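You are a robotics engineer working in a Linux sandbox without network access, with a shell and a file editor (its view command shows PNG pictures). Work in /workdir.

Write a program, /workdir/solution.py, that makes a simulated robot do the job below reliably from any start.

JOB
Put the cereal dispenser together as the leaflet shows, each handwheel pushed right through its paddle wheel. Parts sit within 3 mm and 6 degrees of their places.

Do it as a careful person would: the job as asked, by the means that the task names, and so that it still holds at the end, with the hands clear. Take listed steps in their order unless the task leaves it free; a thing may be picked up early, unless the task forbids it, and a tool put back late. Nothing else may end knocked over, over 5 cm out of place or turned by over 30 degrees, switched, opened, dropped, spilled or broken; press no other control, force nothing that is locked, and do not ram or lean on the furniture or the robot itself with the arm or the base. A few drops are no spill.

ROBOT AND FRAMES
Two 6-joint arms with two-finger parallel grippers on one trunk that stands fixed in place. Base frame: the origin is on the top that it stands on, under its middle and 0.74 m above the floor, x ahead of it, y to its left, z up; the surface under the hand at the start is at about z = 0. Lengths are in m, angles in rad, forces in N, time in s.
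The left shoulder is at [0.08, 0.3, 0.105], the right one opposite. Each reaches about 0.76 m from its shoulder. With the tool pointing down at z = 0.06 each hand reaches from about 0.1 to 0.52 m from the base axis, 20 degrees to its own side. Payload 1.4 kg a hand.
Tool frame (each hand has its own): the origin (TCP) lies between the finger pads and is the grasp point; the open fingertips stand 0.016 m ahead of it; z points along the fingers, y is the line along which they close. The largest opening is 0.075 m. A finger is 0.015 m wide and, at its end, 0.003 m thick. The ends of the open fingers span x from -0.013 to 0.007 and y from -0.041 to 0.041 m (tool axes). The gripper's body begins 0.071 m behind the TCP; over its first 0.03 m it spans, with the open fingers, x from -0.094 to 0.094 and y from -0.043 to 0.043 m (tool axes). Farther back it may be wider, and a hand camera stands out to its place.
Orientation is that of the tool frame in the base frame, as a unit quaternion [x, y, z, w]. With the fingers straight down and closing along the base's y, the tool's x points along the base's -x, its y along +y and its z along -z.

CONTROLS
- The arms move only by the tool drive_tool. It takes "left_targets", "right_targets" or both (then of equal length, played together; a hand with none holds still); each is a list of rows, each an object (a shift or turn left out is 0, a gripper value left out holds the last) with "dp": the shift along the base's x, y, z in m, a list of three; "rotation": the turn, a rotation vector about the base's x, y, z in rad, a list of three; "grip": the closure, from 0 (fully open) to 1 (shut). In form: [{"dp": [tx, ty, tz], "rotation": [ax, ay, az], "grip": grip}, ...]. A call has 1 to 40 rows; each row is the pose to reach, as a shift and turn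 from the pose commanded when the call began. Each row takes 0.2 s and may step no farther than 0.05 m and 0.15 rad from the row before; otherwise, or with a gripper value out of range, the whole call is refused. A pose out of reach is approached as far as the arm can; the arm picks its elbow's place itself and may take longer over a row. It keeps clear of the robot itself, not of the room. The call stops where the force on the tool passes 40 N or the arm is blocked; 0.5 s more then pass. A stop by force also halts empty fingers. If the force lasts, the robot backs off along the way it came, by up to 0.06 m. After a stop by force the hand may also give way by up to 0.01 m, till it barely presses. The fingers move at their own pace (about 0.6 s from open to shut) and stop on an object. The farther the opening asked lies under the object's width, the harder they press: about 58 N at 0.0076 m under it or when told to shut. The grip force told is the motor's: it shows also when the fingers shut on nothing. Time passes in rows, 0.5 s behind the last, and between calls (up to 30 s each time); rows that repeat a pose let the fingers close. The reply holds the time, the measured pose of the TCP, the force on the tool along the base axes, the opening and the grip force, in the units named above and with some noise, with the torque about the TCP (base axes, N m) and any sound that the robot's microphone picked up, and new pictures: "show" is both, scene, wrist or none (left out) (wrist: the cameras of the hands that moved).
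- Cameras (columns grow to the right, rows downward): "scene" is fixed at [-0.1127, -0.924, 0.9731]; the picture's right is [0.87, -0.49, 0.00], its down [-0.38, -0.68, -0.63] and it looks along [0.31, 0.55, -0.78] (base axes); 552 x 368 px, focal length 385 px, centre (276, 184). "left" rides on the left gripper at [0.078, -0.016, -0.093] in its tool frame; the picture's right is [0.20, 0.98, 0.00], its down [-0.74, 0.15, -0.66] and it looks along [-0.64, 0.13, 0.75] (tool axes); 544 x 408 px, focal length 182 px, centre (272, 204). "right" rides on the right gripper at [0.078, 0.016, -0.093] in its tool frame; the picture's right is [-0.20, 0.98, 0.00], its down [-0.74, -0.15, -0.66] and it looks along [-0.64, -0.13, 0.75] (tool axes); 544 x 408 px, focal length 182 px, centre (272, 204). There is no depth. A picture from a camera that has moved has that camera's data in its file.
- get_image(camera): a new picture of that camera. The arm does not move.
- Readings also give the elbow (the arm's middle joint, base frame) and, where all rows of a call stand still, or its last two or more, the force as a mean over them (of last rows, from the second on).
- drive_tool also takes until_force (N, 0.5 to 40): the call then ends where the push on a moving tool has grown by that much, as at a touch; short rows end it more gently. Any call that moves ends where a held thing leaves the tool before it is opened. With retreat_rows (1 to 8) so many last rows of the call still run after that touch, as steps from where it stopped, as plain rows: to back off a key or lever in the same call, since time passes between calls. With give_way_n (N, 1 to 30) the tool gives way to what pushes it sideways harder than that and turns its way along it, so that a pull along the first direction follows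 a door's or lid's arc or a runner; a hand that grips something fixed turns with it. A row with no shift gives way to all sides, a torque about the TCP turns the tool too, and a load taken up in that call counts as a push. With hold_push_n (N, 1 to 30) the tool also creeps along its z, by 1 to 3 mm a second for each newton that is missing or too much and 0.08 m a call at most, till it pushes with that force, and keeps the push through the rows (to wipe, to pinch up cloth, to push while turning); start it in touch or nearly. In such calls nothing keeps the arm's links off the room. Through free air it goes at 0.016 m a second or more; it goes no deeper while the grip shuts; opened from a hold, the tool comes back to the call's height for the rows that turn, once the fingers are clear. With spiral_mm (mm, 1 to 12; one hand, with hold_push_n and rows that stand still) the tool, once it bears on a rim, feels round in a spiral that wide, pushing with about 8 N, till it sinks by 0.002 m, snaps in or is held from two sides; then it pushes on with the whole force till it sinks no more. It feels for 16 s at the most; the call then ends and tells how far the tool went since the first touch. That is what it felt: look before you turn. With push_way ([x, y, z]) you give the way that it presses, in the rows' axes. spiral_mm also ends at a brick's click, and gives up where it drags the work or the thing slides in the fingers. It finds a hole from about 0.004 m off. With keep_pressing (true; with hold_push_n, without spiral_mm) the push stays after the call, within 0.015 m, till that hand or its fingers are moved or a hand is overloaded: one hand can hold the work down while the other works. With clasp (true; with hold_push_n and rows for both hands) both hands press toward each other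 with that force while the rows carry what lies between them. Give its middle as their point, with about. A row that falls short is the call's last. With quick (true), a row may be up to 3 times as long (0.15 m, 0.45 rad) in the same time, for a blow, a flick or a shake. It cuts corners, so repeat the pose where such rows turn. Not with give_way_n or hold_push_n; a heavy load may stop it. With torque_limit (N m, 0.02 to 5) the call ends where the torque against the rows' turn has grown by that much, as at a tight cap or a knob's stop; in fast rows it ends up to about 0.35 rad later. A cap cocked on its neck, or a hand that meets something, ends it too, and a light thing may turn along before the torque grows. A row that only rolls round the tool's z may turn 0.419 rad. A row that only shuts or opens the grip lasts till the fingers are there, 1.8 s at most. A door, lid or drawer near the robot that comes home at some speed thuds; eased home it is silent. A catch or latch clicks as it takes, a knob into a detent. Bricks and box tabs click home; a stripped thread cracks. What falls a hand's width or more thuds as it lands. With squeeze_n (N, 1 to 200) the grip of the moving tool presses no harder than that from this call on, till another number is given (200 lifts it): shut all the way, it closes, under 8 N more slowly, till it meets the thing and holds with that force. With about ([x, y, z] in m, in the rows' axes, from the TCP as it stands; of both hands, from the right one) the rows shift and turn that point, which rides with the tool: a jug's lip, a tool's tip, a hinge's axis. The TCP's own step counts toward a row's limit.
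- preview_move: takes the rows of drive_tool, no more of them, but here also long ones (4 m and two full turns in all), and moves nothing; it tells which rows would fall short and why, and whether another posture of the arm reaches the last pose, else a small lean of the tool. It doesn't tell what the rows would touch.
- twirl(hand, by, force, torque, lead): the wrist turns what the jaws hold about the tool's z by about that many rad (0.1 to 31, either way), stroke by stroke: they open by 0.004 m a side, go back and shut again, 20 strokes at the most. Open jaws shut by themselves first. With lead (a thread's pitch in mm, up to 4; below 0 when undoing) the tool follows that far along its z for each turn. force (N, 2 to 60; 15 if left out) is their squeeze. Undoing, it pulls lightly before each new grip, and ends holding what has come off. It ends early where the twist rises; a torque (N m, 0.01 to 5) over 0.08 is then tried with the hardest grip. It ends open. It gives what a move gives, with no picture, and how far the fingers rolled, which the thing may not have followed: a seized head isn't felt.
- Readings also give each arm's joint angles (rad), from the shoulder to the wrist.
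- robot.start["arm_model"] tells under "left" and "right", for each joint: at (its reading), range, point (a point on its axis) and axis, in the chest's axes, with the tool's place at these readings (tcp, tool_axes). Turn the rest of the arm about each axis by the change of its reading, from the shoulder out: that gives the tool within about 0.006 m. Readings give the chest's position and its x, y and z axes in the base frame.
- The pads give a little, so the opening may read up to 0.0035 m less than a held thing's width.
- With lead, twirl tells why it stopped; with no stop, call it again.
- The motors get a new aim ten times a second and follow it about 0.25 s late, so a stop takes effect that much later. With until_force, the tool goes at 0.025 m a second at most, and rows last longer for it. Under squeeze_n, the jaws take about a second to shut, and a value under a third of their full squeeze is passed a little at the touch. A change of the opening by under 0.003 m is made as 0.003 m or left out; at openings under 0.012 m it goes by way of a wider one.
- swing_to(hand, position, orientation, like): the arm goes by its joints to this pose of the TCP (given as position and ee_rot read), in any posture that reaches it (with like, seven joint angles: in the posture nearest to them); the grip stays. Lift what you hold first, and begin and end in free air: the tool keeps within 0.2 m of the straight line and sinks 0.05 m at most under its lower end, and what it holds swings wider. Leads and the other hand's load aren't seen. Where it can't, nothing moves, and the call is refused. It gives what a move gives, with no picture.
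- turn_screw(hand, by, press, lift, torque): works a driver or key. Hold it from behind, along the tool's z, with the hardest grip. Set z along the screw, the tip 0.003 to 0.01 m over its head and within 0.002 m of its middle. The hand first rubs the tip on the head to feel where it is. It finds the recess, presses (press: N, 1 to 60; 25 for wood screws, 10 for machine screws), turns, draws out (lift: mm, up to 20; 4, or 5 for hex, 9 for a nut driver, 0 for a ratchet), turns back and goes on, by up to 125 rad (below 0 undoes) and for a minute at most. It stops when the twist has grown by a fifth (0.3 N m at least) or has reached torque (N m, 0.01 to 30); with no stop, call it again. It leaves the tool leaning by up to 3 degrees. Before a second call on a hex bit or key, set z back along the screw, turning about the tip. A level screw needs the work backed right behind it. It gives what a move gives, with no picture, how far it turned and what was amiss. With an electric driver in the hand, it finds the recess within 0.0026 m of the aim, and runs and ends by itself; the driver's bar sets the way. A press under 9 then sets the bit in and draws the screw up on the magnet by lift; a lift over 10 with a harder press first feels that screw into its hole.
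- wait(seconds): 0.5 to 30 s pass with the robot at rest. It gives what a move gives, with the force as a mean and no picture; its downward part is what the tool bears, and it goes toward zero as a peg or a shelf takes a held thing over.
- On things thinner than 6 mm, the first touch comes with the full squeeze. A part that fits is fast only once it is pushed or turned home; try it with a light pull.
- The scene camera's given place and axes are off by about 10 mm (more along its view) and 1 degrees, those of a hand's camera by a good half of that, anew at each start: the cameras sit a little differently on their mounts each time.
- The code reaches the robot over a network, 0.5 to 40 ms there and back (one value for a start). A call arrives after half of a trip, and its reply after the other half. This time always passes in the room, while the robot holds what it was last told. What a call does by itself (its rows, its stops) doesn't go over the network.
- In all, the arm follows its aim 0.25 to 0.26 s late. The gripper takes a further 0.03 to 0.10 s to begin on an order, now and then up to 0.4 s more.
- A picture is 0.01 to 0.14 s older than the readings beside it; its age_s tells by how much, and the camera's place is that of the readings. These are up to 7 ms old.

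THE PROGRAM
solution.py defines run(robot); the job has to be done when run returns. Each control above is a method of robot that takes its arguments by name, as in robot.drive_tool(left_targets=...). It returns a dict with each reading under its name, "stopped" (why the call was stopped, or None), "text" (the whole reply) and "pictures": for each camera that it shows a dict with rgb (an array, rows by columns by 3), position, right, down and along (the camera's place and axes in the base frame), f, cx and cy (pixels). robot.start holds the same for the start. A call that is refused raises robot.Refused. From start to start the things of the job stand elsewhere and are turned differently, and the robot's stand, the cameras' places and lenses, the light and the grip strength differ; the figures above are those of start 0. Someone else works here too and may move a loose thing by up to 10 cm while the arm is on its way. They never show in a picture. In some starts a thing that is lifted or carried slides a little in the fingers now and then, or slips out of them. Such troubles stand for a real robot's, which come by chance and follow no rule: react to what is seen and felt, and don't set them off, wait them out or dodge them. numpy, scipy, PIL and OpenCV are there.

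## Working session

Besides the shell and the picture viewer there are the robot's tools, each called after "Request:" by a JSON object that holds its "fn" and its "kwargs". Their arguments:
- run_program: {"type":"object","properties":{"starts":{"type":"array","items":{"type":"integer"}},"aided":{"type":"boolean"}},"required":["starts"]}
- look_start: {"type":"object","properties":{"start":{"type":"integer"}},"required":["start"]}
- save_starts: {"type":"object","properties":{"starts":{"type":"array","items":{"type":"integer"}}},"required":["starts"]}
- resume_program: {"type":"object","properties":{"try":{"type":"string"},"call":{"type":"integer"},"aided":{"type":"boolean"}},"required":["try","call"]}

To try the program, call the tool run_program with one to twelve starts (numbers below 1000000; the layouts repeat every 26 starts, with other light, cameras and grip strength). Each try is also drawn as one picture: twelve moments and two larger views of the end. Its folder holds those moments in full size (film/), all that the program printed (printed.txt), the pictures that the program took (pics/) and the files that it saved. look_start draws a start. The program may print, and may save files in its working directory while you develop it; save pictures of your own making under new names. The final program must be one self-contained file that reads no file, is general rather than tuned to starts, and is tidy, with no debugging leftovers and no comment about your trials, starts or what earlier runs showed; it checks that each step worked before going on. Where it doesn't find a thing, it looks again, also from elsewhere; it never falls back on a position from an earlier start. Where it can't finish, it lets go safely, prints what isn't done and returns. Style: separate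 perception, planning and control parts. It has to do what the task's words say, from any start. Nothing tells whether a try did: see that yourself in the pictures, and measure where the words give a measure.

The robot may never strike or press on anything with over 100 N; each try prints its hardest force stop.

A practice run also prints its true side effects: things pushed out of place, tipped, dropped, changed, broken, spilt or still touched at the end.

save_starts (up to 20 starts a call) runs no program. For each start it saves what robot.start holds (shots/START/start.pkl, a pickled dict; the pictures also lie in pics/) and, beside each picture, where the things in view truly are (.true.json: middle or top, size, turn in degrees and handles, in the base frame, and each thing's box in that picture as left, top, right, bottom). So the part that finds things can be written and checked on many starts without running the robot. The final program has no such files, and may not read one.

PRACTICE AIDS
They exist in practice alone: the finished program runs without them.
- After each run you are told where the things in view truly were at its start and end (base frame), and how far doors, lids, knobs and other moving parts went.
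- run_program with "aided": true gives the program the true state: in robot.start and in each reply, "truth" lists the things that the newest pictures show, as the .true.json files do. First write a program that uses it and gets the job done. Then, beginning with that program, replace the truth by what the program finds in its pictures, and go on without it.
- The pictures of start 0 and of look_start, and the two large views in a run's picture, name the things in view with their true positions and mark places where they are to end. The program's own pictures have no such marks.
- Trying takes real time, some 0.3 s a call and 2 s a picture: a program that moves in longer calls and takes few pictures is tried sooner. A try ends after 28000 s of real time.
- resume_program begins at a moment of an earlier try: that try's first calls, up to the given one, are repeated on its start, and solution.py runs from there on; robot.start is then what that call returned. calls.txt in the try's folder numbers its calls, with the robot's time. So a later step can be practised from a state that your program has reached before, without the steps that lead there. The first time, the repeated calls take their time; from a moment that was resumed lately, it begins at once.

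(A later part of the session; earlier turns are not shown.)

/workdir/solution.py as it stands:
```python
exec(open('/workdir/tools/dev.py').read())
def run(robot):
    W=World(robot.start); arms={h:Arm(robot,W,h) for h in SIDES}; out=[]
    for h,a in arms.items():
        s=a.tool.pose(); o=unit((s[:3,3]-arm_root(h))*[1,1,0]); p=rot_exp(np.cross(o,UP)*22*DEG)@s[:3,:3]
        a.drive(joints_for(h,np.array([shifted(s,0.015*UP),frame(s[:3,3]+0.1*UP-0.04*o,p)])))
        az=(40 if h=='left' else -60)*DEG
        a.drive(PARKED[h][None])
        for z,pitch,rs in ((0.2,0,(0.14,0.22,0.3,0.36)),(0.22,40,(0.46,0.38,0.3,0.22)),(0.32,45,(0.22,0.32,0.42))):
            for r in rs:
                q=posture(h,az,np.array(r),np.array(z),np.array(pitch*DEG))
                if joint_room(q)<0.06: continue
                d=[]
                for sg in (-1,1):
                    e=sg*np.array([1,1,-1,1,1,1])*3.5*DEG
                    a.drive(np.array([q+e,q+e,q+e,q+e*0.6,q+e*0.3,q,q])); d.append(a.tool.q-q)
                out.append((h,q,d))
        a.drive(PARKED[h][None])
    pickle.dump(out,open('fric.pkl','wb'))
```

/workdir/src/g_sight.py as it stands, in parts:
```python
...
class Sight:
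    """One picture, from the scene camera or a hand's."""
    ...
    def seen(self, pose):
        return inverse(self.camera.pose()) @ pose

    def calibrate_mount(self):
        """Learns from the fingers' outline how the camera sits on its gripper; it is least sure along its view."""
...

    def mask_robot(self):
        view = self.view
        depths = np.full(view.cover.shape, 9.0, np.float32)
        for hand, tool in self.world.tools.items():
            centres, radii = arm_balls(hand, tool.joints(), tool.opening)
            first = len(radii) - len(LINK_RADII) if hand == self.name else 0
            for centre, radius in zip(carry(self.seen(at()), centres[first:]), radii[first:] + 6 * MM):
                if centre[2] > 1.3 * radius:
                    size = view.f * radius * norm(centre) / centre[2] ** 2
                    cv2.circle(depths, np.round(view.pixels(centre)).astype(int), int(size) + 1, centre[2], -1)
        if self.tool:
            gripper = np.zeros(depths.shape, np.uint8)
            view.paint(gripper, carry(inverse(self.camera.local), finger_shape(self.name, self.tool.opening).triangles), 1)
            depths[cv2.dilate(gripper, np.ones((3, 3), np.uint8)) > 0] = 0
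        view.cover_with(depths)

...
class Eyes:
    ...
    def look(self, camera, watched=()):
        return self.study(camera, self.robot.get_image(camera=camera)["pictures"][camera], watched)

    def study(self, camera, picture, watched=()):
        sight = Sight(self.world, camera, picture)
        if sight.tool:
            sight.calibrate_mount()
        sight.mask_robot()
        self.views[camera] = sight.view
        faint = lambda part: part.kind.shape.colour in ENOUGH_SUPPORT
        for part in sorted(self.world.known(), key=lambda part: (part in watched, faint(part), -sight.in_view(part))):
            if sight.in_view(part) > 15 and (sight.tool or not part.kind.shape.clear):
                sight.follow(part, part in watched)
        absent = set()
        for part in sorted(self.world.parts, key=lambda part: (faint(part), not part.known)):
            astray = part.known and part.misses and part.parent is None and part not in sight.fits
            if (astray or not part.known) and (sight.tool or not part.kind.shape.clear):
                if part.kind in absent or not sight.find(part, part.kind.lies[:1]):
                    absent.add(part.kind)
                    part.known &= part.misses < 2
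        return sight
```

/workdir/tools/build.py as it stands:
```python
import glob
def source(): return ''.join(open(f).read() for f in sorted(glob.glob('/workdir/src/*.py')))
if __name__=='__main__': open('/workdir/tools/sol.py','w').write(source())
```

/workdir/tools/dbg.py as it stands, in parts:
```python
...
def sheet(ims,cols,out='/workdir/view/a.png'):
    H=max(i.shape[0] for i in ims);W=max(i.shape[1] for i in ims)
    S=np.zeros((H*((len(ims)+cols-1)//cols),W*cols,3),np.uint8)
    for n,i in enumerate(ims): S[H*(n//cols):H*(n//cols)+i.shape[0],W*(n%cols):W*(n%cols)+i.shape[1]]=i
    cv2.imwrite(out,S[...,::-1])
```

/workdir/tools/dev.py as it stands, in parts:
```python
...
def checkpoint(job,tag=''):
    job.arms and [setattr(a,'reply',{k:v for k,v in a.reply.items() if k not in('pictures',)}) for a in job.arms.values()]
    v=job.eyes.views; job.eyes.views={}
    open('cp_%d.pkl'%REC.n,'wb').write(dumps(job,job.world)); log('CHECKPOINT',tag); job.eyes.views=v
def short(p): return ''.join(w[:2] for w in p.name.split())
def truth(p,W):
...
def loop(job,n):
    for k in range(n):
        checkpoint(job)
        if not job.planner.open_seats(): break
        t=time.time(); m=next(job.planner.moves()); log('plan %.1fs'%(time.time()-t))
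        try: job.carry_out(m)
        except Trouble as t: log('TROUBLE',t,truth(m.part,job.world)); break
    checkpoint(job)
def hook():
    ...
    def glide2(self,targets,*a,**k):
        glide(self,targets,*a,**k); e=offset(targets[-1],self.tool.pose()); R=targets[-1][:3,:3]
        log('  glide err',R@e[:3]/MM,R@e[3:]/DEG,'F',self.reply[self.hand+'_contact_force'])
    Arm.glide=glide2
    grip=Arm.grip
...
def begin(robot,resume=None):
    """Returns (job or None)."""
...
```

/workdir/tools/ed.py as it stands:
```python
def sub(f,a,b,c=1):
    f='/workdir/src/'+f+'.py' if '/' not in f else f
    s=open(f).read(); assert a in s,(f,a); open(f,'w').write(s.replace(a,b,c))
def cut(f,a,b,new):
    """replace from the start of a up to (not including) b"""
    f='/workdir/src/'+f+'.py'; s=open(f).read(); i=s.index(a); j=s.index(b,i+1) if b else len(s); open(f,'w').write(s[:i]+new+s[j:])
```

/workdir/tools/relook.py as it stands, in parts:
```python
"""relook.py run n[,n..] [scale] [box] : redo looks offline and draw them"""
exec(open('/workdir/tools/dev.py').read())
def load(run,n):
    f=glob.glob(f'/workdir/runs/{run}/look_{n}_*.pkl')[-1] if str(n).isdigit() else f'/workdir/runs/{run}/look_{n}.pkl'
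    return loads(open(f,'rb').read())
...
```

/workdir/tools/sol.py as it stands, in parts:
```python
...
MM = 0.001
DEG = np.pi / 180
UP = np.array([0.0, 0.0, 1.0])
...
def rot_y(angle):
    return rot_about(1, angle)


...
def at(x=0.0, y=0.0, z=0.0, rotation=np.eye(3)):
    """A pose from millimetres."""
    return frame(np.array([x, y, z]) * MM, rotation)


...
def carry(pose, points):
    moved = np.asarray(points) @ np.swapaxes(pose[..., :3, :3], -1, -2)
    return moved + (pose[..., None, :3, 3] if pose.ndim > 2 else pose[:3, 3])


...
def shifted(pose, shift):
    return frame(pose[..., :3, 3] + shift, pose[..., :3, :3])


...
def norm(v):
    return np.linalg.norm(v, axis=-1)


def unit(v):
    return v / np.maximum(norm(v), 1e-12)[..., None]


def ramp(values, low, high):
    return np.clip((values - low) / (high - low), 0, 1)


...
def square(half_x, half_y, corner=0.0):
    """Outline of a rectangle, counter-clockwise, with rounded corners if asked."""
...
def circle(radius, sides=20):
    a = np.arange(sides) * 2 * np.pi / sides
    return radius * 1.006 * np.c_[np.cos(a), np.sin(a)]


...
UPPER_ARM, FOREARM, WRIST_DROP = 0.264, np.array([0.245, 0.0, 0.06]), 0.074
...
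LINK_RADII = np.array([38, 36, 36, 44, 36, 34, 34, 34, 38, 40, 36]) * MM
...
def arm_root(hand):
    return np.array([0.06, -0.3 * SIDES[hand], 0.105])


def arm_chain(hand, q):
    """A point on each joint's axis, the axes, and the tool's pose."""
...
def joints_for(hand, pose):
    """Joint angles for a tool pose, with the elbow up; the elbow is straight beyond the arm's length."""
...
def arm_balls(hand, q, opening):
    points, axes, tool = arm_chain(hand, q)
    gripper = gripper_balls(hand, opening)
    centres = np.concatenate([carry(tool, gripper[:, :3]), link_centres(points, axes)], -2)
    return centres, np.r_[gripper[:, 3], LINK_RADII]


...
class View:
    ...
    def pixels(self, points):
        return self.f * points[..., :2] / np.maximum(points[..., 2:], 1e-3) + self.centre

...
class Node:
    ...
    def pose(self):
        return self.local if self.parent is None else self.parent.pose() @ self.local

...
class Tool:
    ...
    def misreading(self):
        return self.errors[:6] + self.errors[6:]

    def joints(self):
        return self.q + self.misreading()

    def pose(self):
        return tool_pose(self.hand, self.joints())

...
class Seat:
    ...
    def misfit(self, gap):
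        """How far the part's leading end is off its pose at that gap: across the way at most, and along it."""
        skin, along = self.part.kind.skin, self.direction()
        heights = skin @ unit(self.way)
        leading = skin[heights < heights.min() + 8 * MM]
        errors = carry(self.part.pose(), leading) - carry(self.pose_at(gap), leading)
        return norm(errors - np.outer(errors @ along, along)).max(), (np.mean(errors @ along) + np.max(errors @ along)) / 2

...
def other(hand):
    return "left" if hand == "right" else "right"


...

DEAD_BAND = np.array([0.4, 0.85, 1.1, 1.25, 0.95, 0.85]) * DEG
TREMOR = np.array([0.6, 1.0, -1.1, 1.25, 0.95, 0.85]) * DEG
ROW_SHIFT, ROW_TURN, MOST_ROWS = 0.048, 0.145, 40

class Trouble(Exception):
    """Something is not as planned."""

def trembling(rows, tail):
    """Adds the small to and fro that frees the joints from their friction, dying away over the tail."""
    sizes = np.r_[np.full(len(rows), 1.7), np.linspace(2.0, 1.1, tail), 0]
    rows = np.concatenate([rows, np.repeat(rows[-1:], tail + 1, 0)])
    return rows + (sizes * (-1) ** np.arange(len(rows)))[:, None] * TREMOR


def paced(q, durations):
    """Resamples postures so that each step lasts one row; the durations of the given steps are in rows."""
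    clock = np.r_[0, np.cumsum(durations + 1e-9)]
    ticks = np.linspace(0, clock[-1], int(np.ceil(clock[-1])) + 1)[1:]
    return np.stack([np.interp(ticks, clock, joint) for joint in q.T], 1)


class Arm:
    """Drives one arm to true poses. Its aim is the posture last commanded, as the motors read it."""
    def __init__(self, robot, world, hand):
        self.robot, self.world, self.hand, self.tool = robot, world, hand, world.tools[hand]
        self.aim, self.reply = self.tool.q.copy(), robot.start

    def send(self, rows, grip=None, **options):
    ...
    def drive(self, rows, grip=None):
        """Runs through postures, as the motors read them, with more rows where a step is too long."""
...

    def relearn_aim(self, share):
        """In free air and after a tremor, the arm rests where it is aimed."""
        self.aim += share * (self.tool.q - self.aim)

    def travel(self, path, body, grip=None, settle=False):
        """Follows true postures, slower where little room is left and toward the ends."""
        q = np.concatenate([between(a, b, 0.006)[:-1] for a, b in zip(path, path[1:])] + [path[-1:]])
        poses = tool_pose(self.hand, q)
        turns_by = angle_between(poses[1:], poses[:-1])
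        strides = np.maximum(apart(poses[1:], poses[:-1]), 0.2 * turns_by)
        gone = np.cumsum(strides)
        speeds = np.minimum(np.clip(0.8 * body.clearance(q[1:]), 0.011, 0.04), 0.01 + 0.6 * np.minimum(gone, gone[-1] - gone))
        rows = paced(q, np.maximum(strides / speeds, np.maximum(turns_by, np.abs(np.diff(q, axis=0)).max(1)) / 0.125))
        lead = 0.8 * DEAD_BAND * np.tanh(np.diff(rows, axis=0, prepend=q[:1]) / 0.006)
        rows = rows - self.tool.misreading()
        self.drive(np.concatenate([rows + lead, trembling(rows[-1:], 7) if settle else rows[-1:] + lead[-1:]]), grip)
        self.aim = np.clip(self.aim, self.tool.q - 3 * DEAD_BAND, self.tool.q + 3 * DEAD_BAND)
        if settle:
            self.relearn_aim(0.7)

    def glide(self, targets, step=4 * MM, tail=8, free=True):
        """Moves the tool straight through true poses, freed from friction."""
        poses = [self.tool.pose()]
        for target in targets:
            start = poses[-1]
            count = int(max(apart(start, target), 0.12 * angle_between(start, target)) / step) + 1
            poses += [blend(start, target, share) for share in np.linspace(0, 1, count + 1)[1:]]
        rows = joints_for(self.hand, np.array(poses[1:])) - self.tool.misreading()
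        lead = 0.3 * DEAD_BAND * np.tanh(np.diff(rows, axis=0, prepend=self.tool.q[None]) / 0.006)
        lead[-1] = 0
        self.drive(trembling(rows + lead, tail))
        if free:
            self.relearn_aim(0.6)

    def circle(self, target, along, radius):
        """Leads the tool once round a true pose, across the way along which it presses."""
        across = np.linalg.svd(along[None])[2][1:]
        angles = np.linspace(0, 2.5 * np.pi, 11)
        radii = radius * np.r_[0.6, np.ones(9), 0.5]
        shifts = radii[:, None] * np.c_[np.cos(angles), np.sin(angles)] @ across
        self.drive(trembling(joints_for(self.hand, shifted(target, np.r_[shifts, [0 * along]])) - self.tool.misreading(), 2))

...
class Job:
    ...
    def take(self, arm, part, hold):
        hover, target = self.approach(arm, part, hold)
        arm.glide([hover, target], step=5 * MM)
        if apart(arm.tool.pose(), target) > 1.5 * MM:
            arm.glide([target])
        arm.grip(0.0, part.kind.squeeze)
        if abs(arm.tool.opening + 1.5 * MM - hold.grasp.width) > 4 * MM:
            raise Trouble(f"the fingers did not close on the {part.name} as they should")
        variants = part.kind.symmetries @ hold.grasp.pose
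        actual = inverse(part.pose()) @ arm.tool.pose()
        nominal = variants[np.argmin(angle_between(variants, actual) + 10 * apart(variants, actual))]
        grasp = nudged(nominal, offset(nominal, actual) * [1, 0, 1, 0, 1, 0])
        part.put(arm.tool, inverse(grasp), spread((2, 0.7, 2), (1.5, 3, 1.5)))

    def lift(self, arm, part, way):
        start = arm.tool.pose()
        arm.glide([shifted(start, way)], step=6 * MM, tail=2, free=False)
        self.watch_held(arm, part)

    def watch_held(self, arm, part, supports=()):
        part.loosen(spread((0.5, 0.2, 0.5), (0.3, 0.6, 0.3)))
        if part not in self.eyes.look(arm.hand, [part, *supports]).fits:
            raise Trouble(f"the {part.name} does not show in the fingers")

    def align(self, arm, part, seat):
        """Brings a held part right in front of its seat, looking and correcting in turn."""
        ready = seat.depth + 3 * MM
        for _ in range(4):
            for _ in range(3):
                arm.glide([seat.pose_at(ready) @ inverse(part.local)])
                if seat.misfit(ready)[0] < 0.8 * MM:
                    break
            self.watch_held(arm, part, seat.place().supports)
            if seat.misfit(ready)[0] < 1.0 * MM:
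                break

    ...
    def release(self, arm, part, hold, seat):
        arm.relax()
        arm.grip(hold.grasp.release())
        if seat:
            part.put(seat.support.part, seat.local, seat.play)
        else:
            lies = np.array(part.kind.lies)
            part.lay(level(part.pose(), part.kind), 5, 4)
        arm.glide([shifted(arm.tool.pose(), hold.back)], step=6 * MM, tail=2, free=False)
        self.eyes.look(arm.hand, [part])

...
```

Request:
{"fn": "run_program", "kwargs": {"starts": [1,2,3], "aided": true}}

```text
start 1: the program ran to its end; ended at 70 s after 34 calls; force stops 0; side effects: none; picture: runs/018_start1/film.png
truly, at the start (base frame, m): dispenser stand middle [0.255, -0.199, 0.065], turned -81.0 degrees; crumb tray middle [0.265, -0.661, 0.01], turned -3.0 degrees; dispenser bridge middle [0.281, 0.29, 0.006], turned -19.0 degrees; dispenser chute middle [0.133, 0.01, 0.033], turned -100.0 degrees; paddle wheel middle [0.296, 0.053, 0.019], turned -99.0 degrees; orange handwheel middle [0.217, 0.162, 0.017], turned -90.0 degrees; cereal hopper middle [0.394, 0.025, 0.065], turned -87.0 degrees; orange hopper lid middle [0.33, 0.142, 0.016], turned -90.0 degrees; dispenser chute middle [0.166, -0.41, 0.033], turned -77.0 degrees; paddle wheel middle [0.135, -0.484, 0.019], turned -95.0 degrees; green handwheel middle [0.217, -0.562, 0.017], turned -90.0 degrees; cereal hopper middle [0.431, -0.319, 0.065], turned -114.0 degrees; green hopper lid middle [0.403, -0.465, 0.016], turned -101.0 degrees; dispenser leaflet middle [0.584, 0.126, 0.133], turned -93.0 degrees
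truly, at the end (base frame, m): dispenser stand middle [0.255, -0.199, 0.065], turned -81.0 degrees; crumb tray middle [0.265, -0.661, 0.01], turned -3.0 degrees; dispenser bridge middle [0.281, 0.29, 0.006], turned -19.0 degrees; dispenser chute middle [0.133, 0.01, 0.033], turned -100.0 degrees; orange handwheel middle [0.217, 0.162, 0.017], turned -90.0 degrees; cereal hopper middle [0.394, 0.025, 0.065], turned -87.0 degrees; orange hopper lid middle [0.33, 0.142, 0.016], turned -90.0 degrees; dispenser chute middle [0.166, -0.41, 0.033], turned -77.0 degrees; paddle wheel middle [0.135, -0.484, 0.019], turned -95.0 degrees; green handwheel middle [0.217, -0.562, 0.017], turned -90.0 degrees; cereal hopper middle [0.431, -0.319, 0.065], turned -114.0 degrees; green hopper lid middle [0.403, -0.465, 0.016], turned -101.0 degrees

start 2: the program ran to its end; ended at 69 s after 34 calls; force stops 0; side effects: none; picture: runs/018_start2/film.png
truly, at the start (base frame, m): dispenser stand middle [0.222, -0.207, 0.065], turned -90.0 degrees; crumb tray middle [0.249, -0.678, 0.01], turned 18.0 degrees; dispenser bridge middle [0.322, 0.276, 0.006], turned 7.0 degrees; dispenser chute middle [0.099, -0.047, 0.033], turned -71.0 degrees; paddle wheel middle [0.268, 0.072, 0.019], turned -74.0 degrees; orange handwheel middle [0.217, 0.162, 0.017], turned -90.0 degrees; cereal hopper middle [0.362, -0.082, 0.065], turned -74.0 degrees; orange hopper lid middle [0.37, 0.087, 0.016], turned -91.0 degrees; dispenser chute middle [0.179, -0.405, 0.033], turned -105.0 degrees; paddle wheel middle [0.139, -0.49, 0.019], turned -68.0 degrees; green handwheel middle [0.217, -0.562, 0.017], turned -90.0 degrees; cereal hopper middle [0.382, -0.385, 0.065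], turned -123.0 degrees; green hopper lid middle [0.33, -0.542, 0.016], turned -90.0 degrees; dispenser leaflet middle [0.596, 0.16, 0.133], turned -92.0 degrees
truly, at the end (base frame, m): dispenser stand middle [0.222, -0.207, 0.065], turned -90.0 degrees; crumb tray middle [0.249, -0.678, 0.01], turned 18.0 degrees; dispenser bridge middle [0.322, 0.276, 0.006], turned 7.0 degrees; orange handwheel middle [0.217, 0.162, 0.017], turned -90.0 degrees; cereal hopper middle [0.362, -0.082, 0.065], turned -74.0 degrees; orange hopper lid middle [0.37, 0.087, 0.016], turned -91.0 degrees; dispenser chute middle [0.179, -0.405, 0.033], turned -105.0 degrees; paddle wheel middle [0.139, -0.49, 0.019], turned -68.0 degrees; green handwheel middle [0.217, -0.562, 0.017], turned -90.0 degrees; cereal hopper middle [0.382, -0.385, 0.065], turned -123.0 degrees; green hopper lid middle [0.33, -0.542, 0.016], turned -90.0 degrees

start 3: the program ran to its end; ended at 70 s after 34 calls; force stops 0; side effects: none; picture: runs/018_start3/film.png
truly, at the start (base frame, m): dispenser stand middle [0.245, -0.199, 0.065], turned -84.0 degrees; crumb tray middle [0.213, -0.707, 0.01], turned -16.0 degrees; dispenser bridge middle [0.293, 0.285, 0.006], turned -1.0 degrees; dispenser chute middle [0.171, 0.019, 0.033], turned -92.0 degrees; paddle wheel middle [0.118, 0.1, 0.019], turned -106.0 degrees; orange handwheel middle [0.217, 0.162, 0.017], turned -90.0 degrees; cereal hopper middle [0.421, -0.112, 0.065], turned -66.0 degrees; orange hopper lid middle [0.382, 0.129, 0.016], turned -81.0 degrees; dispenser chute middle [0.265, -0.412, 0.033], turned -84.0 degrees; paddle wheel middle [0.13, -0.415, 0.019], turned -66.0 degrees; green handwheel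 middle [0.217, -0.562, 0.017], turned -90.0 degrees; cereal hopper middle [0.399, -0.417, 0.065], turned -70.0 degrees; green hopper lid middle [0.357, -0.573, 0.016], turned -92.0 degrees; dispenser leaflet middle [0.571, 0.184, 0.133], turned -91.0 degrees
truly, at the end (base frame, m): dispenser stand middle [0.245, -0.199, 0.065], turned -84.0 degrees; crumb tray middle [0.213, -0.707, 0.01], turned -16.0 degrees; dispenser bridge middle [0.293, 0.285, 0.006], turned -1.0 degrees; dispenser chute middle [0.171, 0.019, 0.033], turned -92.0 degrees; cereal hopper middle [0.421, -0.112, 0.065], turned -66.0 degrees; orange hopper lid middle [0.382, 0.129, 0.016], turned -81.0 degrees; dispenser chute middle [0.265, -0.412, 0.033], turned -84.0 degrees; paddle wheel middle [0.13, -0.415, 0.019], turned -66.0 degrees; green handwheel middle [0.217, -0.562, 0.017], turned -90.0 degrees; cereal hopper middle [0.399, -0.417, 0.065], turned -70.0 degrees; green hopper lid middle [0.357, -0.573, 0.016], turned -92.0 degrees
```

```bash
cd /workdir; export OMP_NUM_THREADS=1 OPENBLAS_NUM_THREADS=1; cat > /tmp/f.py <<'EOF'
exec(open('/workdir/tools/dbg.py').read())
np.set_printoptions(linewidth=200,suppress=True,precision=2)
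sg=np.array([1,1,-1,1,1,1])
def torques(h,q):
    P,A,T=arm_chain(h,q); pts=np.array([(P[1]+P[2])/2,(P[2]+P[3])/2,P[4],carry(T,np.array([-0.03,0,-0.11]))]); first=[1,2,3,5]; m=[1.0,1.0,0.5,0.9]
    return np.array([sum(mm*9.81*np.cross(p-P[j],-UP)@A[j] for p,f,mm in zip(pts,first,m) if j<=f) for j in range(6)])
for s in (1,2,3):
    for h,q,d in pickle.load(open(f'runs/018_start{s}/fric.pkl','rb')):
        if s==1 or h=='right': print(s,h[0],(q/DEG).round(0)[1:4],torques(h,q)[1:4].round(1),'band',(sg*(d[1]-d[0])/2/DEG),'sag',((d[1]+d[0])/2/DEG))
EOF
python3 /tmp/f.py
```

```text
1 r [17. 69. 54.] [7.6 5.4 0.9] band [0.47 1.71 1.59 1.61 1.12 0.85] sag [ 0.08  0.35 -0.01  0.23  0.19 -0.2 ]
1 r [-1. 90. 51.] [5.3 5.4 0.9] band [0.4  1.2  1.35 1.39 1.04 0.69] sag [ 0.03  0.47 -0.04  0.04  0.07  0.04]
1 r [-18. 104.  54.] [3.1 5.4 0.9] band [0.27 0.74 1.12 1.32 0.74 0.86] sag [ 0.06  0.16  0.14 -0.04  0.12  0.08]
1 r [-34. 112.  62.] [0.9 5.1 0.9] band [0.82 0.67 1.22 1.28 1.28 1.18] sag [ 0.02 -0.12  0.19  0.18 -0.01  0.  ]
1 r [-26.  85.  76.] [1.  4.3 1. ] band [0.32 0.62 1.13 1.31 0.94 0.83] sag [ 0.11 -0.08  0.38 -0.08  0.16  0.09]
1 r [-8. 74. 69.] [3.6 4.7 1. ] band [0.35 0.9  1.22 1.44 0.97 0.75] sag [-0.09  0.03  0.23 -0.1  -0.1  -0.25]
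1 r [15. 50. 71.] [6.5 4.6 1. ] band [0.33 1.65 1.61 1.75 1.01 0.65] sag [ 0.01  0.35  0.06  0.14  0.06 -0.11]
1 l [17. 69. 54.] [7.6 5.4 0.9] band [0.46 1.55 1.26 1.21 1.23 0.91] sag [-0.11  0.16  0.3  -0.06 -0.14 -0.07]
1 l [-1. 90. 51.] [5.3 5.4 0.9] band [0.38 1.43 1.38 1.31 0.98 0.96] sag [0.07 0.04 0.36 0.11 0.22 0.09]
1 l [-18. 104.  54.] [3.1 5.4 0.9] band [0.61 1.16 1.68 1.52 1.25 1.13] sag [ 0.02  0.01  0.52 -0.14  0.03  0.1 ]
1 l [-34. 112.  62.] [0.9 5.1 0.9] band [0.22 0.6  1.1  1.01 0.73 0.74] sag [ 0.23  0.02  0.27 -0.13  0.2   0.02]
1 l [-26.  85.  76.] [1.  4.3 1. ] band [0.44 0.56 1.06 1.15 1.16 1.  ] sag [-0.06  0.21 -0.    0.19  0.08  0.06]
1 l [-8. 74. 69.] [3.6 4.7 1. ] band [0.32 0.97 1.23 1.29 0.99 1.02] sag [ 0.19  0.1   0.31 -0.11  0.33  0.2 ]
1 l [15. 50. 71.] [6.5 4.6 1. ] band [0.47 1.26 0.8  0.92 1.07 0.9 ] sag [-0.11  0.45 -0.06  0.17  0.01 -0.04]
2 r [17. 69. 54.] [7.6 5.4 0.9] band [0.35 1.66 1.27 1.42 1.32 0.57] sag [-0.06  0.34  0.16  0.08 -0.1  -0.14]
2 r [-1. 90. 51.] [5.3 5.4 0.9] band [0.41 1.49 1.42 1.38 1.37 0.91] sag [0.14 0.32 0.2  0.14 0.22 0.1 ]
2 r [-18. 104.  54.] [3.1 5.4 0.9] band [0.29 0.74 1.18 1.31 1.16 0.75] sag [0.29 0.17 0.01 0.11 0.3  0.11]
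2 r [-34. 112.  62.] [0.9 5.1 0.9] band [0.58 0.41 0.96 1.14 1.48 0.99] sag [0.   0.16 0.04 0.11 0.03 0.03]
2 r [-26.  85.  76.] [1.  4.3 1. ] band [0.51 0.44 0.81 1.15 1.37 0.7 ] sag [0.33 0.07 0.21 0.02 0.32 0.21]
2 r [-8. 74. 69.] [3.6 4.7 1. ] band [-0.04  0.98  1.11  1.29  0.78  0.5 ] sag [ 0.1  -0.08  0.55 -0.21  0.07  0.03]
2 r [15. 50. 71.] [6.5 4.6 1. ] band [0.26 1.39 1.09 1.33 1.25 0.66] sag [ 0.14  0.11  0.39 -0.07  0.21  0.13]
3 r [17. 69. 54.] [7.6 5.4 0.9] band [0.46 1.62 1.4  1.17 0.83 0.79] sag [ 0.11  0.12  0.39  0.11  0.06 -0.08]
3 r [-1. 90. 51.] [5.3 5.4 0.9] band [0.52 1.19 1.36 1.44 1.07 0.79] sag [ 0.06 -0.09  0.69 -0.19 -0.01  0.1 ]
3 r [-18. 104.  54.] [3.1 5.4 0.9] band [0.34 0.77 1.11 1.4  0.78 0.91] sag [ 0.26 -0.23  0.42  0.04  0.29  0.22]
3 r [-34. 112.  62.] [0.9 5.1 0.9] band [0.74 0.33 1.09 1.28 1.26 1.14] sag [-0.32 -0.14  0.46 -0.18 -0.15 -0.26]
3 r [-26.  85.  76.] [1.  4.3 1. ] band [0.32 0.56 1.26 1.54 0.86 0.75] sag [ 0.08 -0.13 -0.04  0.1   0.01 -0.32]
3 r [-8. 74. 69.] [3.6 4.7 1. ] band [0.56 0.82 1.2  1.28 1.05 0.9 ] sag [-0.26 -0.22  0.74 -0.36 -0.35 -0.13]
3 r [15. 50. 71.] [6.5 4.6 1. ] band [0.41 1.12 0.84 1.24 0.92 0.93] sag [ 0.03  0.16  0.41 -0.3  -0.1   0.04]
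```

```bash
cd /workdir; export OMP_NUM_THREADS=1 OPENBLAS_NUM_THREADS=1; ls -ld --time-style=full-iso runs/018_start*/* | awk '{print $7,$9}' | cut -c1-8,19- | head -20; cat > /tmp/e.py <<'EOF'
exec(open('/workdir/tools/ed.py').read())
cut('m_control','DEAD_BAND = ','ROW_SHIFT','''TREMOR = np.array([1.3, 1.0, -1.0, 1.0, 1.0, 1.0])
''')
cut('m_control','def trembling','def paced','''def dead_bands(q):
    """How far each joint's aim has to lead before it moves; shoulder and elbow stick more as they bear more."""
    upper = UPPER_ARM * np.sin(q[..., 1])
    fore = (rot_y(q[..., 1] + q[..., 2] - np.pi / 2) @ FOREARM)[..., 0]
    bands = np.zeros(q.shape) + [0.4, 0.4, 0.7, 1.3, 1.0, 0.82]
    bands[..., 1] += np.abs(4.5 * upper + 3.0 * fore + 0.1)
    bands[..., 2] += np.abs(2.1 * fore)
    return bands * DEG


''')
sub('m_control','''        self.aim, self.reply = self.tool.q.copy(), robot.start
''','''        self.aim, self.reply, self.vigour = self.tool.q.copy(), robot.start, np.ones(6)
''')
cut('m_control','    def relearn_aim','    def travel','''    def trembling(self, rows, tail):
        """Adds the small to and fro that frees the joints from their friction, dying away over the tail."""
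        sizes = np.r_[np.full(len(rows), 1.65), np.linspace(1.95, 1.05, tail), 0]
        rows = np.concatenate([rows, np.repeat(rows[-1:], tail + 1, 0)])
        return rows + (sizes * (-1) ** np.arange(len(rows)))[:, None] * TREMOR * self.vigour * dead_bands(rows)

    def learn_from_rest(self):
        """In free air and after a tremor the arm should rest where it is aimed; a joint that stuck needs more vigour."""
        errors = self.tool.q - self.aim
        self.vigour = np.clip(self.vigour + 0.15 * ramp(np.abs(errors), 0.25 * DEG, 0.5 * DEG) - 0.03, 0.95, 1.35)
        self.aim += 0.6 * errors

''')
sub('m_control','lead = 0.8 * DEAD_BAND *','lead = 0.8 * dead_bands(rows) *')
sub('m_control','trembling(rows[-1:], 7) if','self.trembling(rows[-1:], 7) if')
sub('m_control','self.tool.q - 3 * DEAD_BAND, self.tool.q + 3 * DEAD_BAND','self.tool.q - 3 * DEG, self.tool.q + 3 * DEG')
sub('m_control','self.relearn_aim(0.7)','self.learn_from_rest()')
sub('m_control','self.relearn_aim(0.6)','self.learn_from_rest()')
sub('m_control','lead = 0.3 * DEAD_BAND *','lead = 0.2 * dead_bands(rows) *')
sub('m_control','self.drive(trembling(rows + lead, tail))','self.drive(self.trembling(rows + lead, tail))')
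sub('m_control','''        self.drive(trembling(joints_for(self.hand, shifted(target, np.r_[shifts, [0 * along]])) - self.tool.misreading(), 2))''','''        rows = joints_for(self.hand, shifted(target, np.r_[shifts, [0 * along]])) - self.tool.misreading()
        self.drive(self.trembling(rows, 2))''')
cut('g_sight','    def mask_robot','        if self.tool:\n            gripper','''    def mask_robot(self, cell=4):
        view, balls = self.view, []
        for hand, tool in self.world.tools.items():
            centres, radii = arm_balls(hand, tool.joints(), tool.opening)
            balls += list(np.c_[centres, radii + 6 * MM][-len(LINK_RADII) if hand == self.name else 0:])
            balls += [np.r_[arm_root(hand) - drop * UP, 0.045] for drop in (0.0, 0.035, 0.07)]
        centres, radii = carry(self.seen(at()), np.array(balls)[:, :3]), np.array(balls)[:, 3]
        rays = unit(view.rays(np.mgrid[0:view.size[0]:cell, 0:view.size[1]:cell].T + cell / 2)).astype(np.float32)
        along = rays @ centres.T.astype(np.float32)
        touched = (along > 0) & (along ** 2 > norm(centres) ** 2 - radii ** 2) & (norm(centres) > 1.3 * radii)
        depths = np.where(touched, along * rays[..., 2:], 9.0).min(-1).astype(np.float32)
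        depths = cv2.resize(depths, view.size, interpolation=cv2.INTER_NEAREST)
''')
sub('g_sight','''            astray = part.known and part.misses and''','''            if any(other.parent is part for other in sight.fits):
                part.misses = 0
            astray = part.known and part.misses and''')
sub('p_job','''        if part not in self.eyes.look(arm.hand, [part, *supports]).fits:
            raise Trouble(f"the {part.name} does not show in the fingers")''','''        self.eyes.look(arm.hand, [part, *supports])
        if abs(arm.tool.opening - arm.gripped) > 1.5 * MM or part.misses > 1:
            raise Trouble(f"the {part.name} has slipped")''')
sub('p_job','''        variants = part.kind.symmetries @ hold.grasp.pose''','''        arm.gripped = arm.tool.opening
        variants = part.kind.symmetries @ hold.grasp.pose''')
sub('p_job','''                if seat.misfit(ready)[0] < 0.8 * MM:
                    break''','''                across, along = seat.misfit(ready)
                if across < 0.8 * MM and abs(along) < 2 * MM:
                    break''')
sub('p_job','''        arm.glide([shifted(start, way)], step=6 * MM, tail=2, free=False)''','''        arm.glide([shifted(start, way)], step=5 * MM, tail=3, free=False)''')
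sub('p_job','''hold.back)], step=6 * MM, tail=2, free=False)''','''hold.back)], step=5 * MM, tail=3, free=False)''')
sub('/workdir/tools/dev.py',"        job.eyes.views={}\n","        job.eyes.views={}\n        for a in job.arms.values(): a.__dict__.setdefault('vigour',np.ones(6))\n")
sub('/workdir/tools/dev.py',"'F',self.reply[self.hand+'_contact_force'])\n    Arm.glide","'F',self.reply[self.hand+'_contact_force'],self.vigour.round(1))\n    Arm.glide")
EOF
python3 /tmp/e.py; python3 tools/build.py; cat tools/dbg.py; python3 tools/relook.py 017 117,122,158 1
```

```text
00:00:00 runs/018_start1/calls.txt
02:24:25 runs/018_start1/film
00:00:00 runs/018_start1/film.png
02:24:21 runs/018_start1/fric.pkl
02:23:47 runs/018_start1/pics
02:23:47 runs/018_start1/printed.txt
02:23:47 runs/018_start1/solution.py
00:00:00 runs/018_start2/calls.txt
02:24:24 runs/018_start2/film
00:00:00 runs/018_start2/film.png
02:24:19 runs/018_start2/fric.pkl
02:23:47 runs/018_start2/pics
02:23:47 runs/018_start2/printed.txt
02:23:47 runs/018_start2/solution.py
00:00:00 runs/018_start3/calls.txt
02:24:25 runs/018_start3/film
00:00:00 runs/018_start3/film.png
02:24:20 runs/018_start3/fric.pkl
02:23:46 runs/018_start3/pics
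02:23:46 runs/018_start3/printed.txt
import sys,pickle,time,json,glob
sys.path.insert(0,'/workdir/tools')
from sol import *
np.set_printoptions(precision=2,suppress=True,linewidth=200)
TN={'dispenser stand':'stand','crumb tray':'tray','dispenser bridge':'bridge','dispenser chute':'chute','paddle wheel':'paddle wheel','cereal hopper':'hopper','orange handwheel':'orange handwheel','green handwheel':'green handwheel','orange hopper lid':'orange lid','green hopper lid':'green lid'}
def terr(part,truth):
    c=[t for t in truth if TN.get(t['name'])==part.name]
    if not c: return None
    m=part.middle(); t=min(c,key=lambda t:norm(np.array(t['centre'])-m)); P=part.pose()
    per={'stand':360,'hopper':90,'orange lid':90,'green lid':90,'orange handwheel':360,'green handwheel':360}.get(part.name,180)
    yaw=np.degrees(np.arctan2(P[1,1],P[0,1]))-90
    return np.r_[(m-t['centre'])*1000,(yaw-t['yaw']+per/2)%per-per/2]
def draw(view,fits,sc=2,box=None,rot=True,pad=12,text=None):
    cs=[f.contour for f in fits if f is not None and len(f.contour.points)]
    if box=='fit' and cs:
        P=np.concatenate([c.pixels for c in cs]); lo=np.maximum(P.min(0)-pad,0).astype(int); hi=np.minimum(P.max(0)+pad,view.size).astype(int)
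    elif box is None or box=='fit': lo,hi=np.zeros(2,int),view.size
    else: lo,hi=np.array(box[:2]),np.array(box[2:])
    if sc>20: sc=sc/max(hi-lo)
    im=cv2.resize(view.rgb[lo[1]:hi[1],lo[0]:hi[0]].astype(np.uint8),None,fx=sc,fy=sc,interpolation=cv2.INTER_CUBIC)
    for c in cs:
        good=c.found() if hasattr(c,'merits') else np.ones(len(c.points))
        for p,n,g in zip(c.pixels,c.normals,good):
            q=(p-lo+.5)*sc-.5; t=np.array([n[1],-n[0]])*sc*.6
            cv2.line(im,tuple(((q-t)*16).astype(int)),tuple(((q+t)*16).astype(int)),(255,255,0) if g>.15 else (255,0,255),1,cv2.LINE_AA,4)
    im=np.ascontiguousarray(im[::-1,::-1]) if rot and view.size[1]>400 else im
    if text: cv2.putText(im,text,(3,14),0,.5,(0,255,255),1,cv2.LINE_AA)
    return im
def sheet(ims,cols,out='/workdir/view/a.png'):
    H=max(i.shape[0] for i in ims);W=max(i.shape[1] for i in ims)
    S=np.zeros((H*((len(ims)+cols-1)//cols),W*cols,3),np.uint8)
    for n,i in enumerate(ims): S[H*(n//cols):H*(n//cols)+i.shape[0],W*(n%cols):W*(n%cols)+i.shape[1]]=i
    cv2.imwrite(out,S[...,::-1])
117 br 0.60/125 tr 0.44/131 grli 0.59/56 grha 0.62/71 pawh 0.47/295 ch 0.35/50 !st 0.22/439 ho 0.51/159 ho 0.50/122 ch 0.58/225
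122 br 0.60/126 tr 0.48/138 !grli 0.48/12 grha 0.61/74 pawh 0.48/303 ch 0.35/51 !orli 0.07/5 !st 0.25/389 ho 0.43/112 ho 0.51/129 ch 0.52/201
158 tr 0.52/198 ch 0.48/236 orli 0.41/228 !orha 0.35/11 ho 0.53/207 ho 0.52/69 br 0.50/372 ch 0.53/194 !pawh 0.33/49
```

View /workdir/view/a.png

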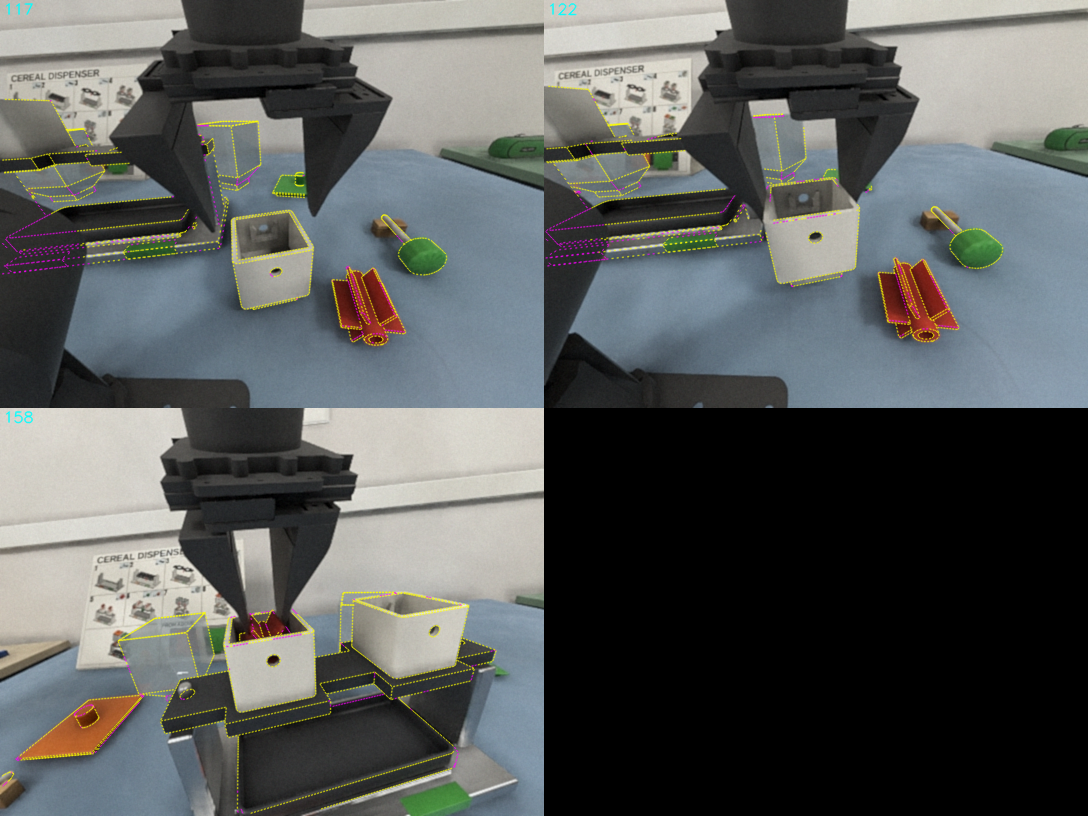

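```bash
cd /workdir; export OMP_NUM_THREADS=1 OPENBLAS_NUM_THREADS=1; cat > /tmp/m.py <<'EOF'
import sys; sys.argv=['x']
__name__='x'
exec(open('/workdir/tools/relook.py').read())
ims=[]
for run,n in (('017_start1',115),('017_start1',117),('017_start1',124),('017_start1',137),('017_start1',101),('016_start1','0_scene')):
    W,cam,pic,watched,T=load(run,n); s=Sight(W,cam,pic); s.mask_robot()
    im=(255*(s.view.rgb/255)**0.6).astype(np.uint8); m=(s.view.cover<8).astype(np.uint8)
    im[cv2.morphologyEx(m,cv2.MORPH_GRADIENT,np.ones((2,2)))>0]=(255,0,0)
    if cam!='scene':
        t=W.tools[cam]; c,r=arm_balls(cam,t.joints(),t.opening); C=W.cameras[cam].pose()[:3,3]; print(n,C,norm(c[-11:]-C)/(r[-11:]+.006),norm(arm_root(cam)-C))
    ims.append(np.ascontiguousarray(im[::-1,::-1]) if cam!='scene' else im)
sheet(ims,3)
EOF
python3 /tmp/m.py
```

```text
115 [ 0.07 -0.38  0.22] [2.39 2.87 3.79 4.22 5.41 5.04 4.66 4.61 4.45 3.2  4.73] 0.14055593699569766
117 [ 0.07 -0.42  0.16] [3.1  4.16 5.32 5.59 6.78 6.3  5.64 5.21 4.61 3.2  4.45] 0.13102275679271652
124 [ 0.17 -0.26  0.27] [3.31 3.2  3.56 3.72 4.91 4.58 4.31 4.4  4.39 3.19 4.8 ] 0.2013805227255931
137 [ 0.17 -0.26  0.26] [3.19 3.24 3.74 3.94 5.14 4.79 4.46 4.47 4.39 3.2  4.8 ] 0.1911556286059462
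101 [ 0.22 -0.    0.25] [6.8  6.33 5.79 4.7  5.93 5.51 5.   4.79 4.46 3.07 4.57] 0.3719106647132099
```

View /workdir/view/a.png

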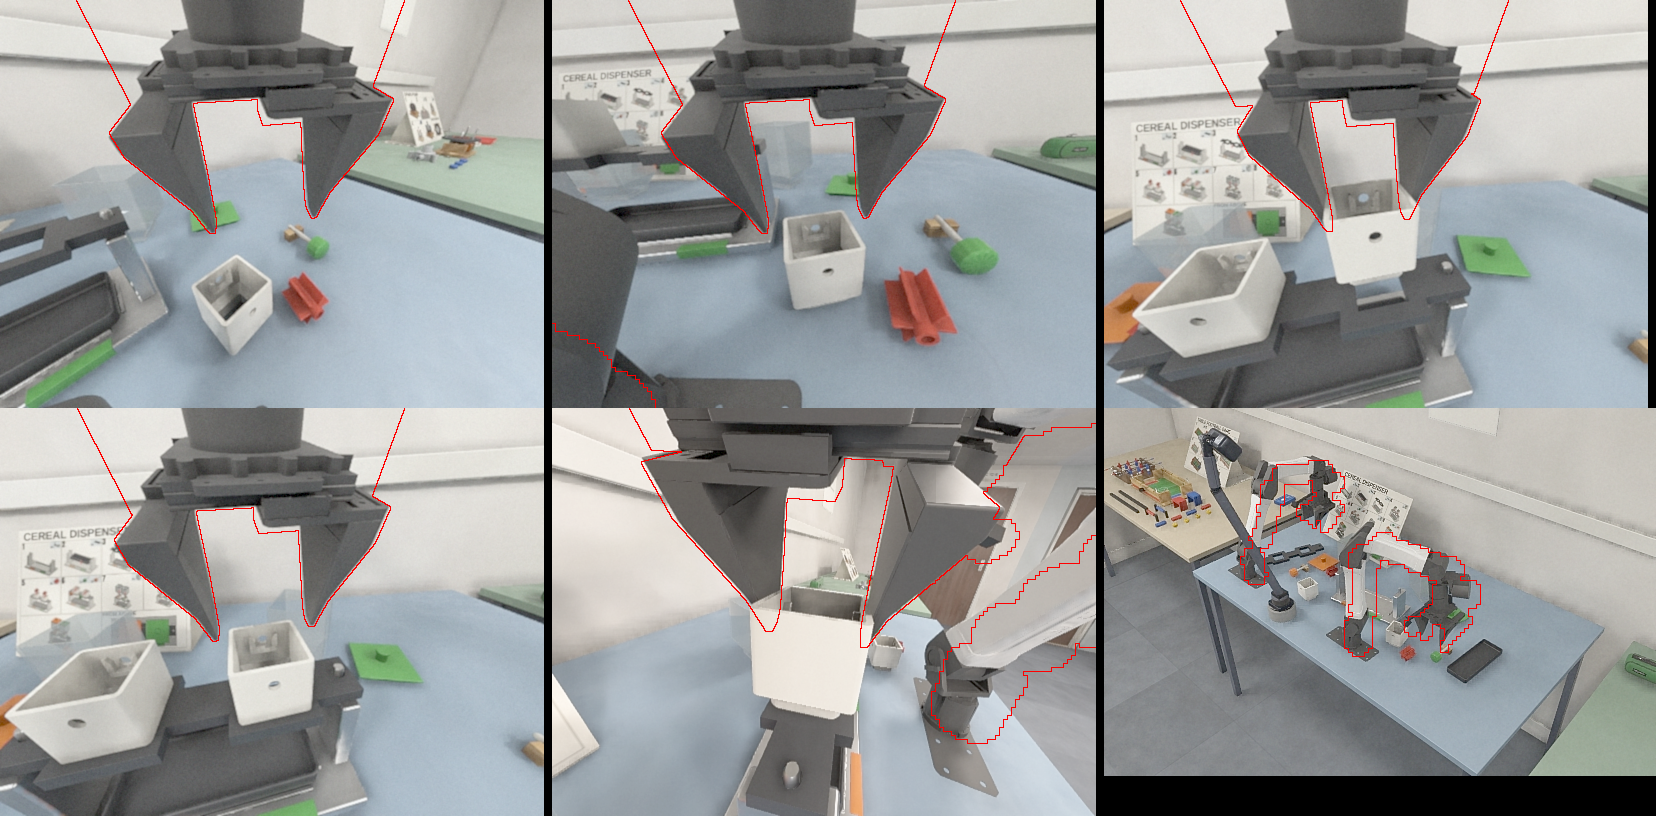

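```bash
cd /workdir; export OMP_NUM_THREADS=1 OPENBLAS_NUM_THREADS=1; cat > /tmp/m.py <<'EOF'
import sys; sys.argv=['x']
__name__='x'
exec(open('/workdir/tools/relook.py').read())
ims=[]
for run,n in (('017_start1',117),('017_start1',101),('017_start1',112)):
    W,cam,pic,watched,T=load(run,n); s=Sight(W,cam,pic); s.calibrate_mount()
    im=(255*(s.view.rgb/255)**0.6).astype(np.uint8).copy()
    def line(P,c):
        P=np.concatenate([np.linspace(a,b,30) for a,b in zip(P,P[1:])]); P=carry(s.seen(at()),P); P=P[P[:,2]>0.02]
        for p in s.view.pixels(P): cv2.circle(im,tuple(np.clip(p,-999,999).astype(int)),1,c,-1)
    r=arm_root('right'); sq=square(.036,.1); line(np.c_[np.r_[sq,sq[:1]]+r[:2],np.zeros(5)],(255,0,0)); line(np.array([r*[1,1,0],r]),(255,255,0))
    P,A,_=arm_chain('right',W.tools['right'].joints()); line(P[:4],(0,255,0)); line(np.array([P[1]-0.04*A[1],P[1]+0.04*A[1]]),(0,255,255))
    print(W.tools['right'].joints()/DEG,W.tools[cam].misreading()/DEG)
    ims.append(np.ascontiguousarray(im[::-1,::-1]))
sheet(ims,3)
EOF
python3 /tmp/m.py
```

```text
[-44.65 -30.88 132.62  67.1   73.8  -56.91] [ 1.21 -0.31 -0.83 -3.44 -1.57  0.74]
[-57.8  -29.58 102.03  82.1   91.4    1.95] [-0.82  0.42 -0.04  0.82  4.19 -0.95]
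[-57.9  -29.67 101.87  82.1   91.34   1.86] [-0.74  0.53 -0.08  1.01  4.46 -1.2 ]
```

View /workdir/view/a.png

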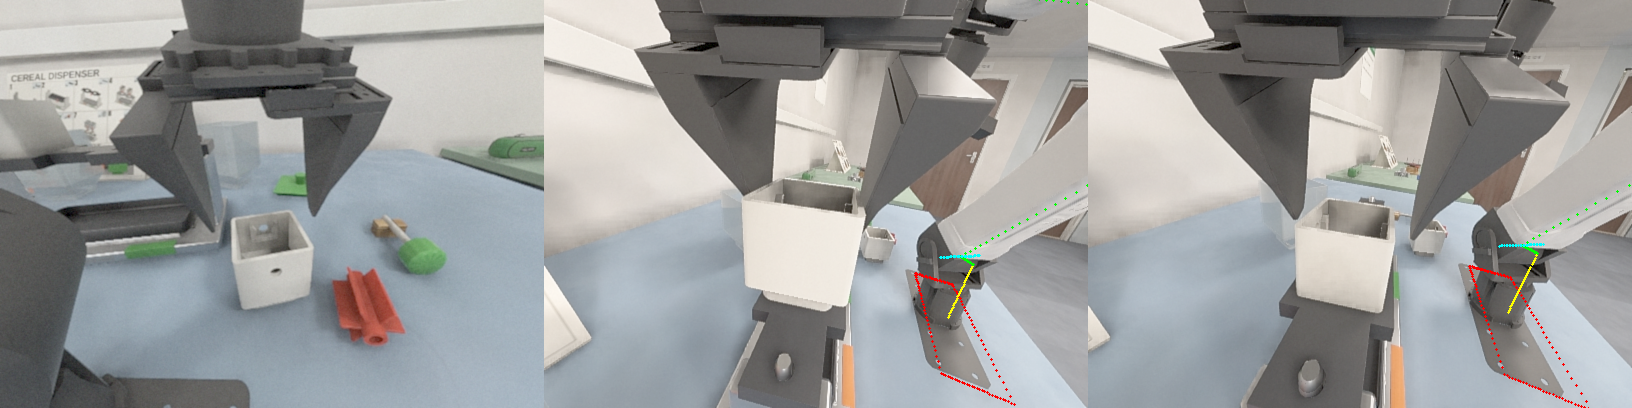

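```bash
cd /workdir; export OMP_NUM_THREADS=1 OPENBLAS_NUM_THREADS=1; cat > /tmp/e.py <<'EOF'
exec(open('/workdir/tools/ed.py').read())
sub('g_sight','''            balls += [np.r_[arm_root(hand) - drop * UP, 0.045] for drop in (0.0, 0.035, 0.07)]''','''            balls += [np.r_[arm_chain(hand, tool.joints())[0][1], 0.075], np.r_[arm_root(hand) - 0.06 * UP, 0.055]]''')
sub('g_sight','radii + 6 * MM]','radii + 9 * MM]')
sub('g_sight','1.3 * radii)','1.05 * radii)')
EOF
python3 /tmp/e.py; python3 tools/build.py; python3 tools/relook.py 017 117,122 1; cat > solution.py <<'EOF'
exec(open('/workdir/tools/dev.py').read())
def run(robot):
    job=begin(robot,('017_start1',112)); loop(job,5)
EOF
```

```text
117 br 0.52/68 tr 0.55/33 grli 0.60/56 grha 0.63/71 pawh 0.47/295 !ch 0.28/33 !st 0.28/126 ho 0.51/159 ho 0.62/37 ch 0.58/225
122 br 0.55/67 tr 0.60/44 !grli 0.48/12 grha 0.60/74 pawh 0.48/303 !ch 0.29/32 st 0.33/105 ho 0.43/112 ho 0.70/40 ch 0.52/201
```

Request:
{"fn": "resume_program", "kwargs": {"try": "017_start1", "call": 112, "aided": true}}

```text
start 1: the program ran to its end; ended at 538 s after 204 calls; force stops 0; side effects: cd knob1 is still touched; picture: runs/019_start1/film.png
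truly, at the start (base frame, m): dispenser stand middle [0.255, -0.199, 0.065], turned -81.0 degrees; crumb tray middle [0.265, -0.661, 0.01], turned -3.0 degrees; dispenser bridge middle [0.281, 0.29, 0.006], turned -19.0 degrees; dispenser chute middle [0.133, 0.01, 0.033], turned -100.0 degrees; paddle wheel middle [0.296, 0.053, 0.019], turned -99.0 degrees; orange handwheel middle [0.217, 0.162, 0.017], turned -90.0 degrees; cereal hopper middle [0.394, 0.025, 0.065], turned -87.0 degrees; orange hopper lid middle [0.33, 0.142, 0.016], turned -90.0 degrees; dispenser chute middle [0.166, -0.41, 0.033], turned -77.0 degrees; paddle wheel middle [0.135, -0.484, 0.019], turned -95.0 degrees; green handwheel middle [0.217, -0.562, 0.017], turned -90.0 degrees; cereal hopper middle [0.431, -0.319, 0.065], turned -114.0 degrees; green hopper lid middle [0.403, -0.465, 0.016], turned -101.0 degrees; dispenser leaflet middle [0.584, 0.126, 0.133], turned -93.0 degrees
truly, at the end (base frame, m): dispenser stand middle [0.255, -0.199, 0.065], turned -81.0 degrees; crumb tray middle [0.254, -0.199, 0.026], turned 99.0 degrees; dispenser bridge middle [0.255, -0.199, 0.116], turned -81.0 degrees; dispenser chute middle [0.246, -0.139, 0.139], turned -81.0 degrees; paddle wheel middle [0.247, -0.139, 0.157], turned -80.0 degrees; orange handwheel middle [0.235, -0.141, 0.157], turned -86.0 degrees; cereal hopper middle [0.394, 0.025, 0.065], turned -87.0 degrees; orange hopper lid middle [0.33, 0.142, 0.016], turned -90.0 degrees; dispenser chute middle [0.263, -0.258, 0.139], turned -81.0 degrees; paddle wheel middle [0.264, -0.258, 0.157], turned -81.0 degrees; green handwheel middle [0.208, -0.291, 0.213], turned -82.0 degrees; cereal hopper middle [0.431, -0.319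, 0.065], turned -114.0 degrees; green hopper lid middle [0.403, -0.465, 0.016], turned -101.0 degrees
```

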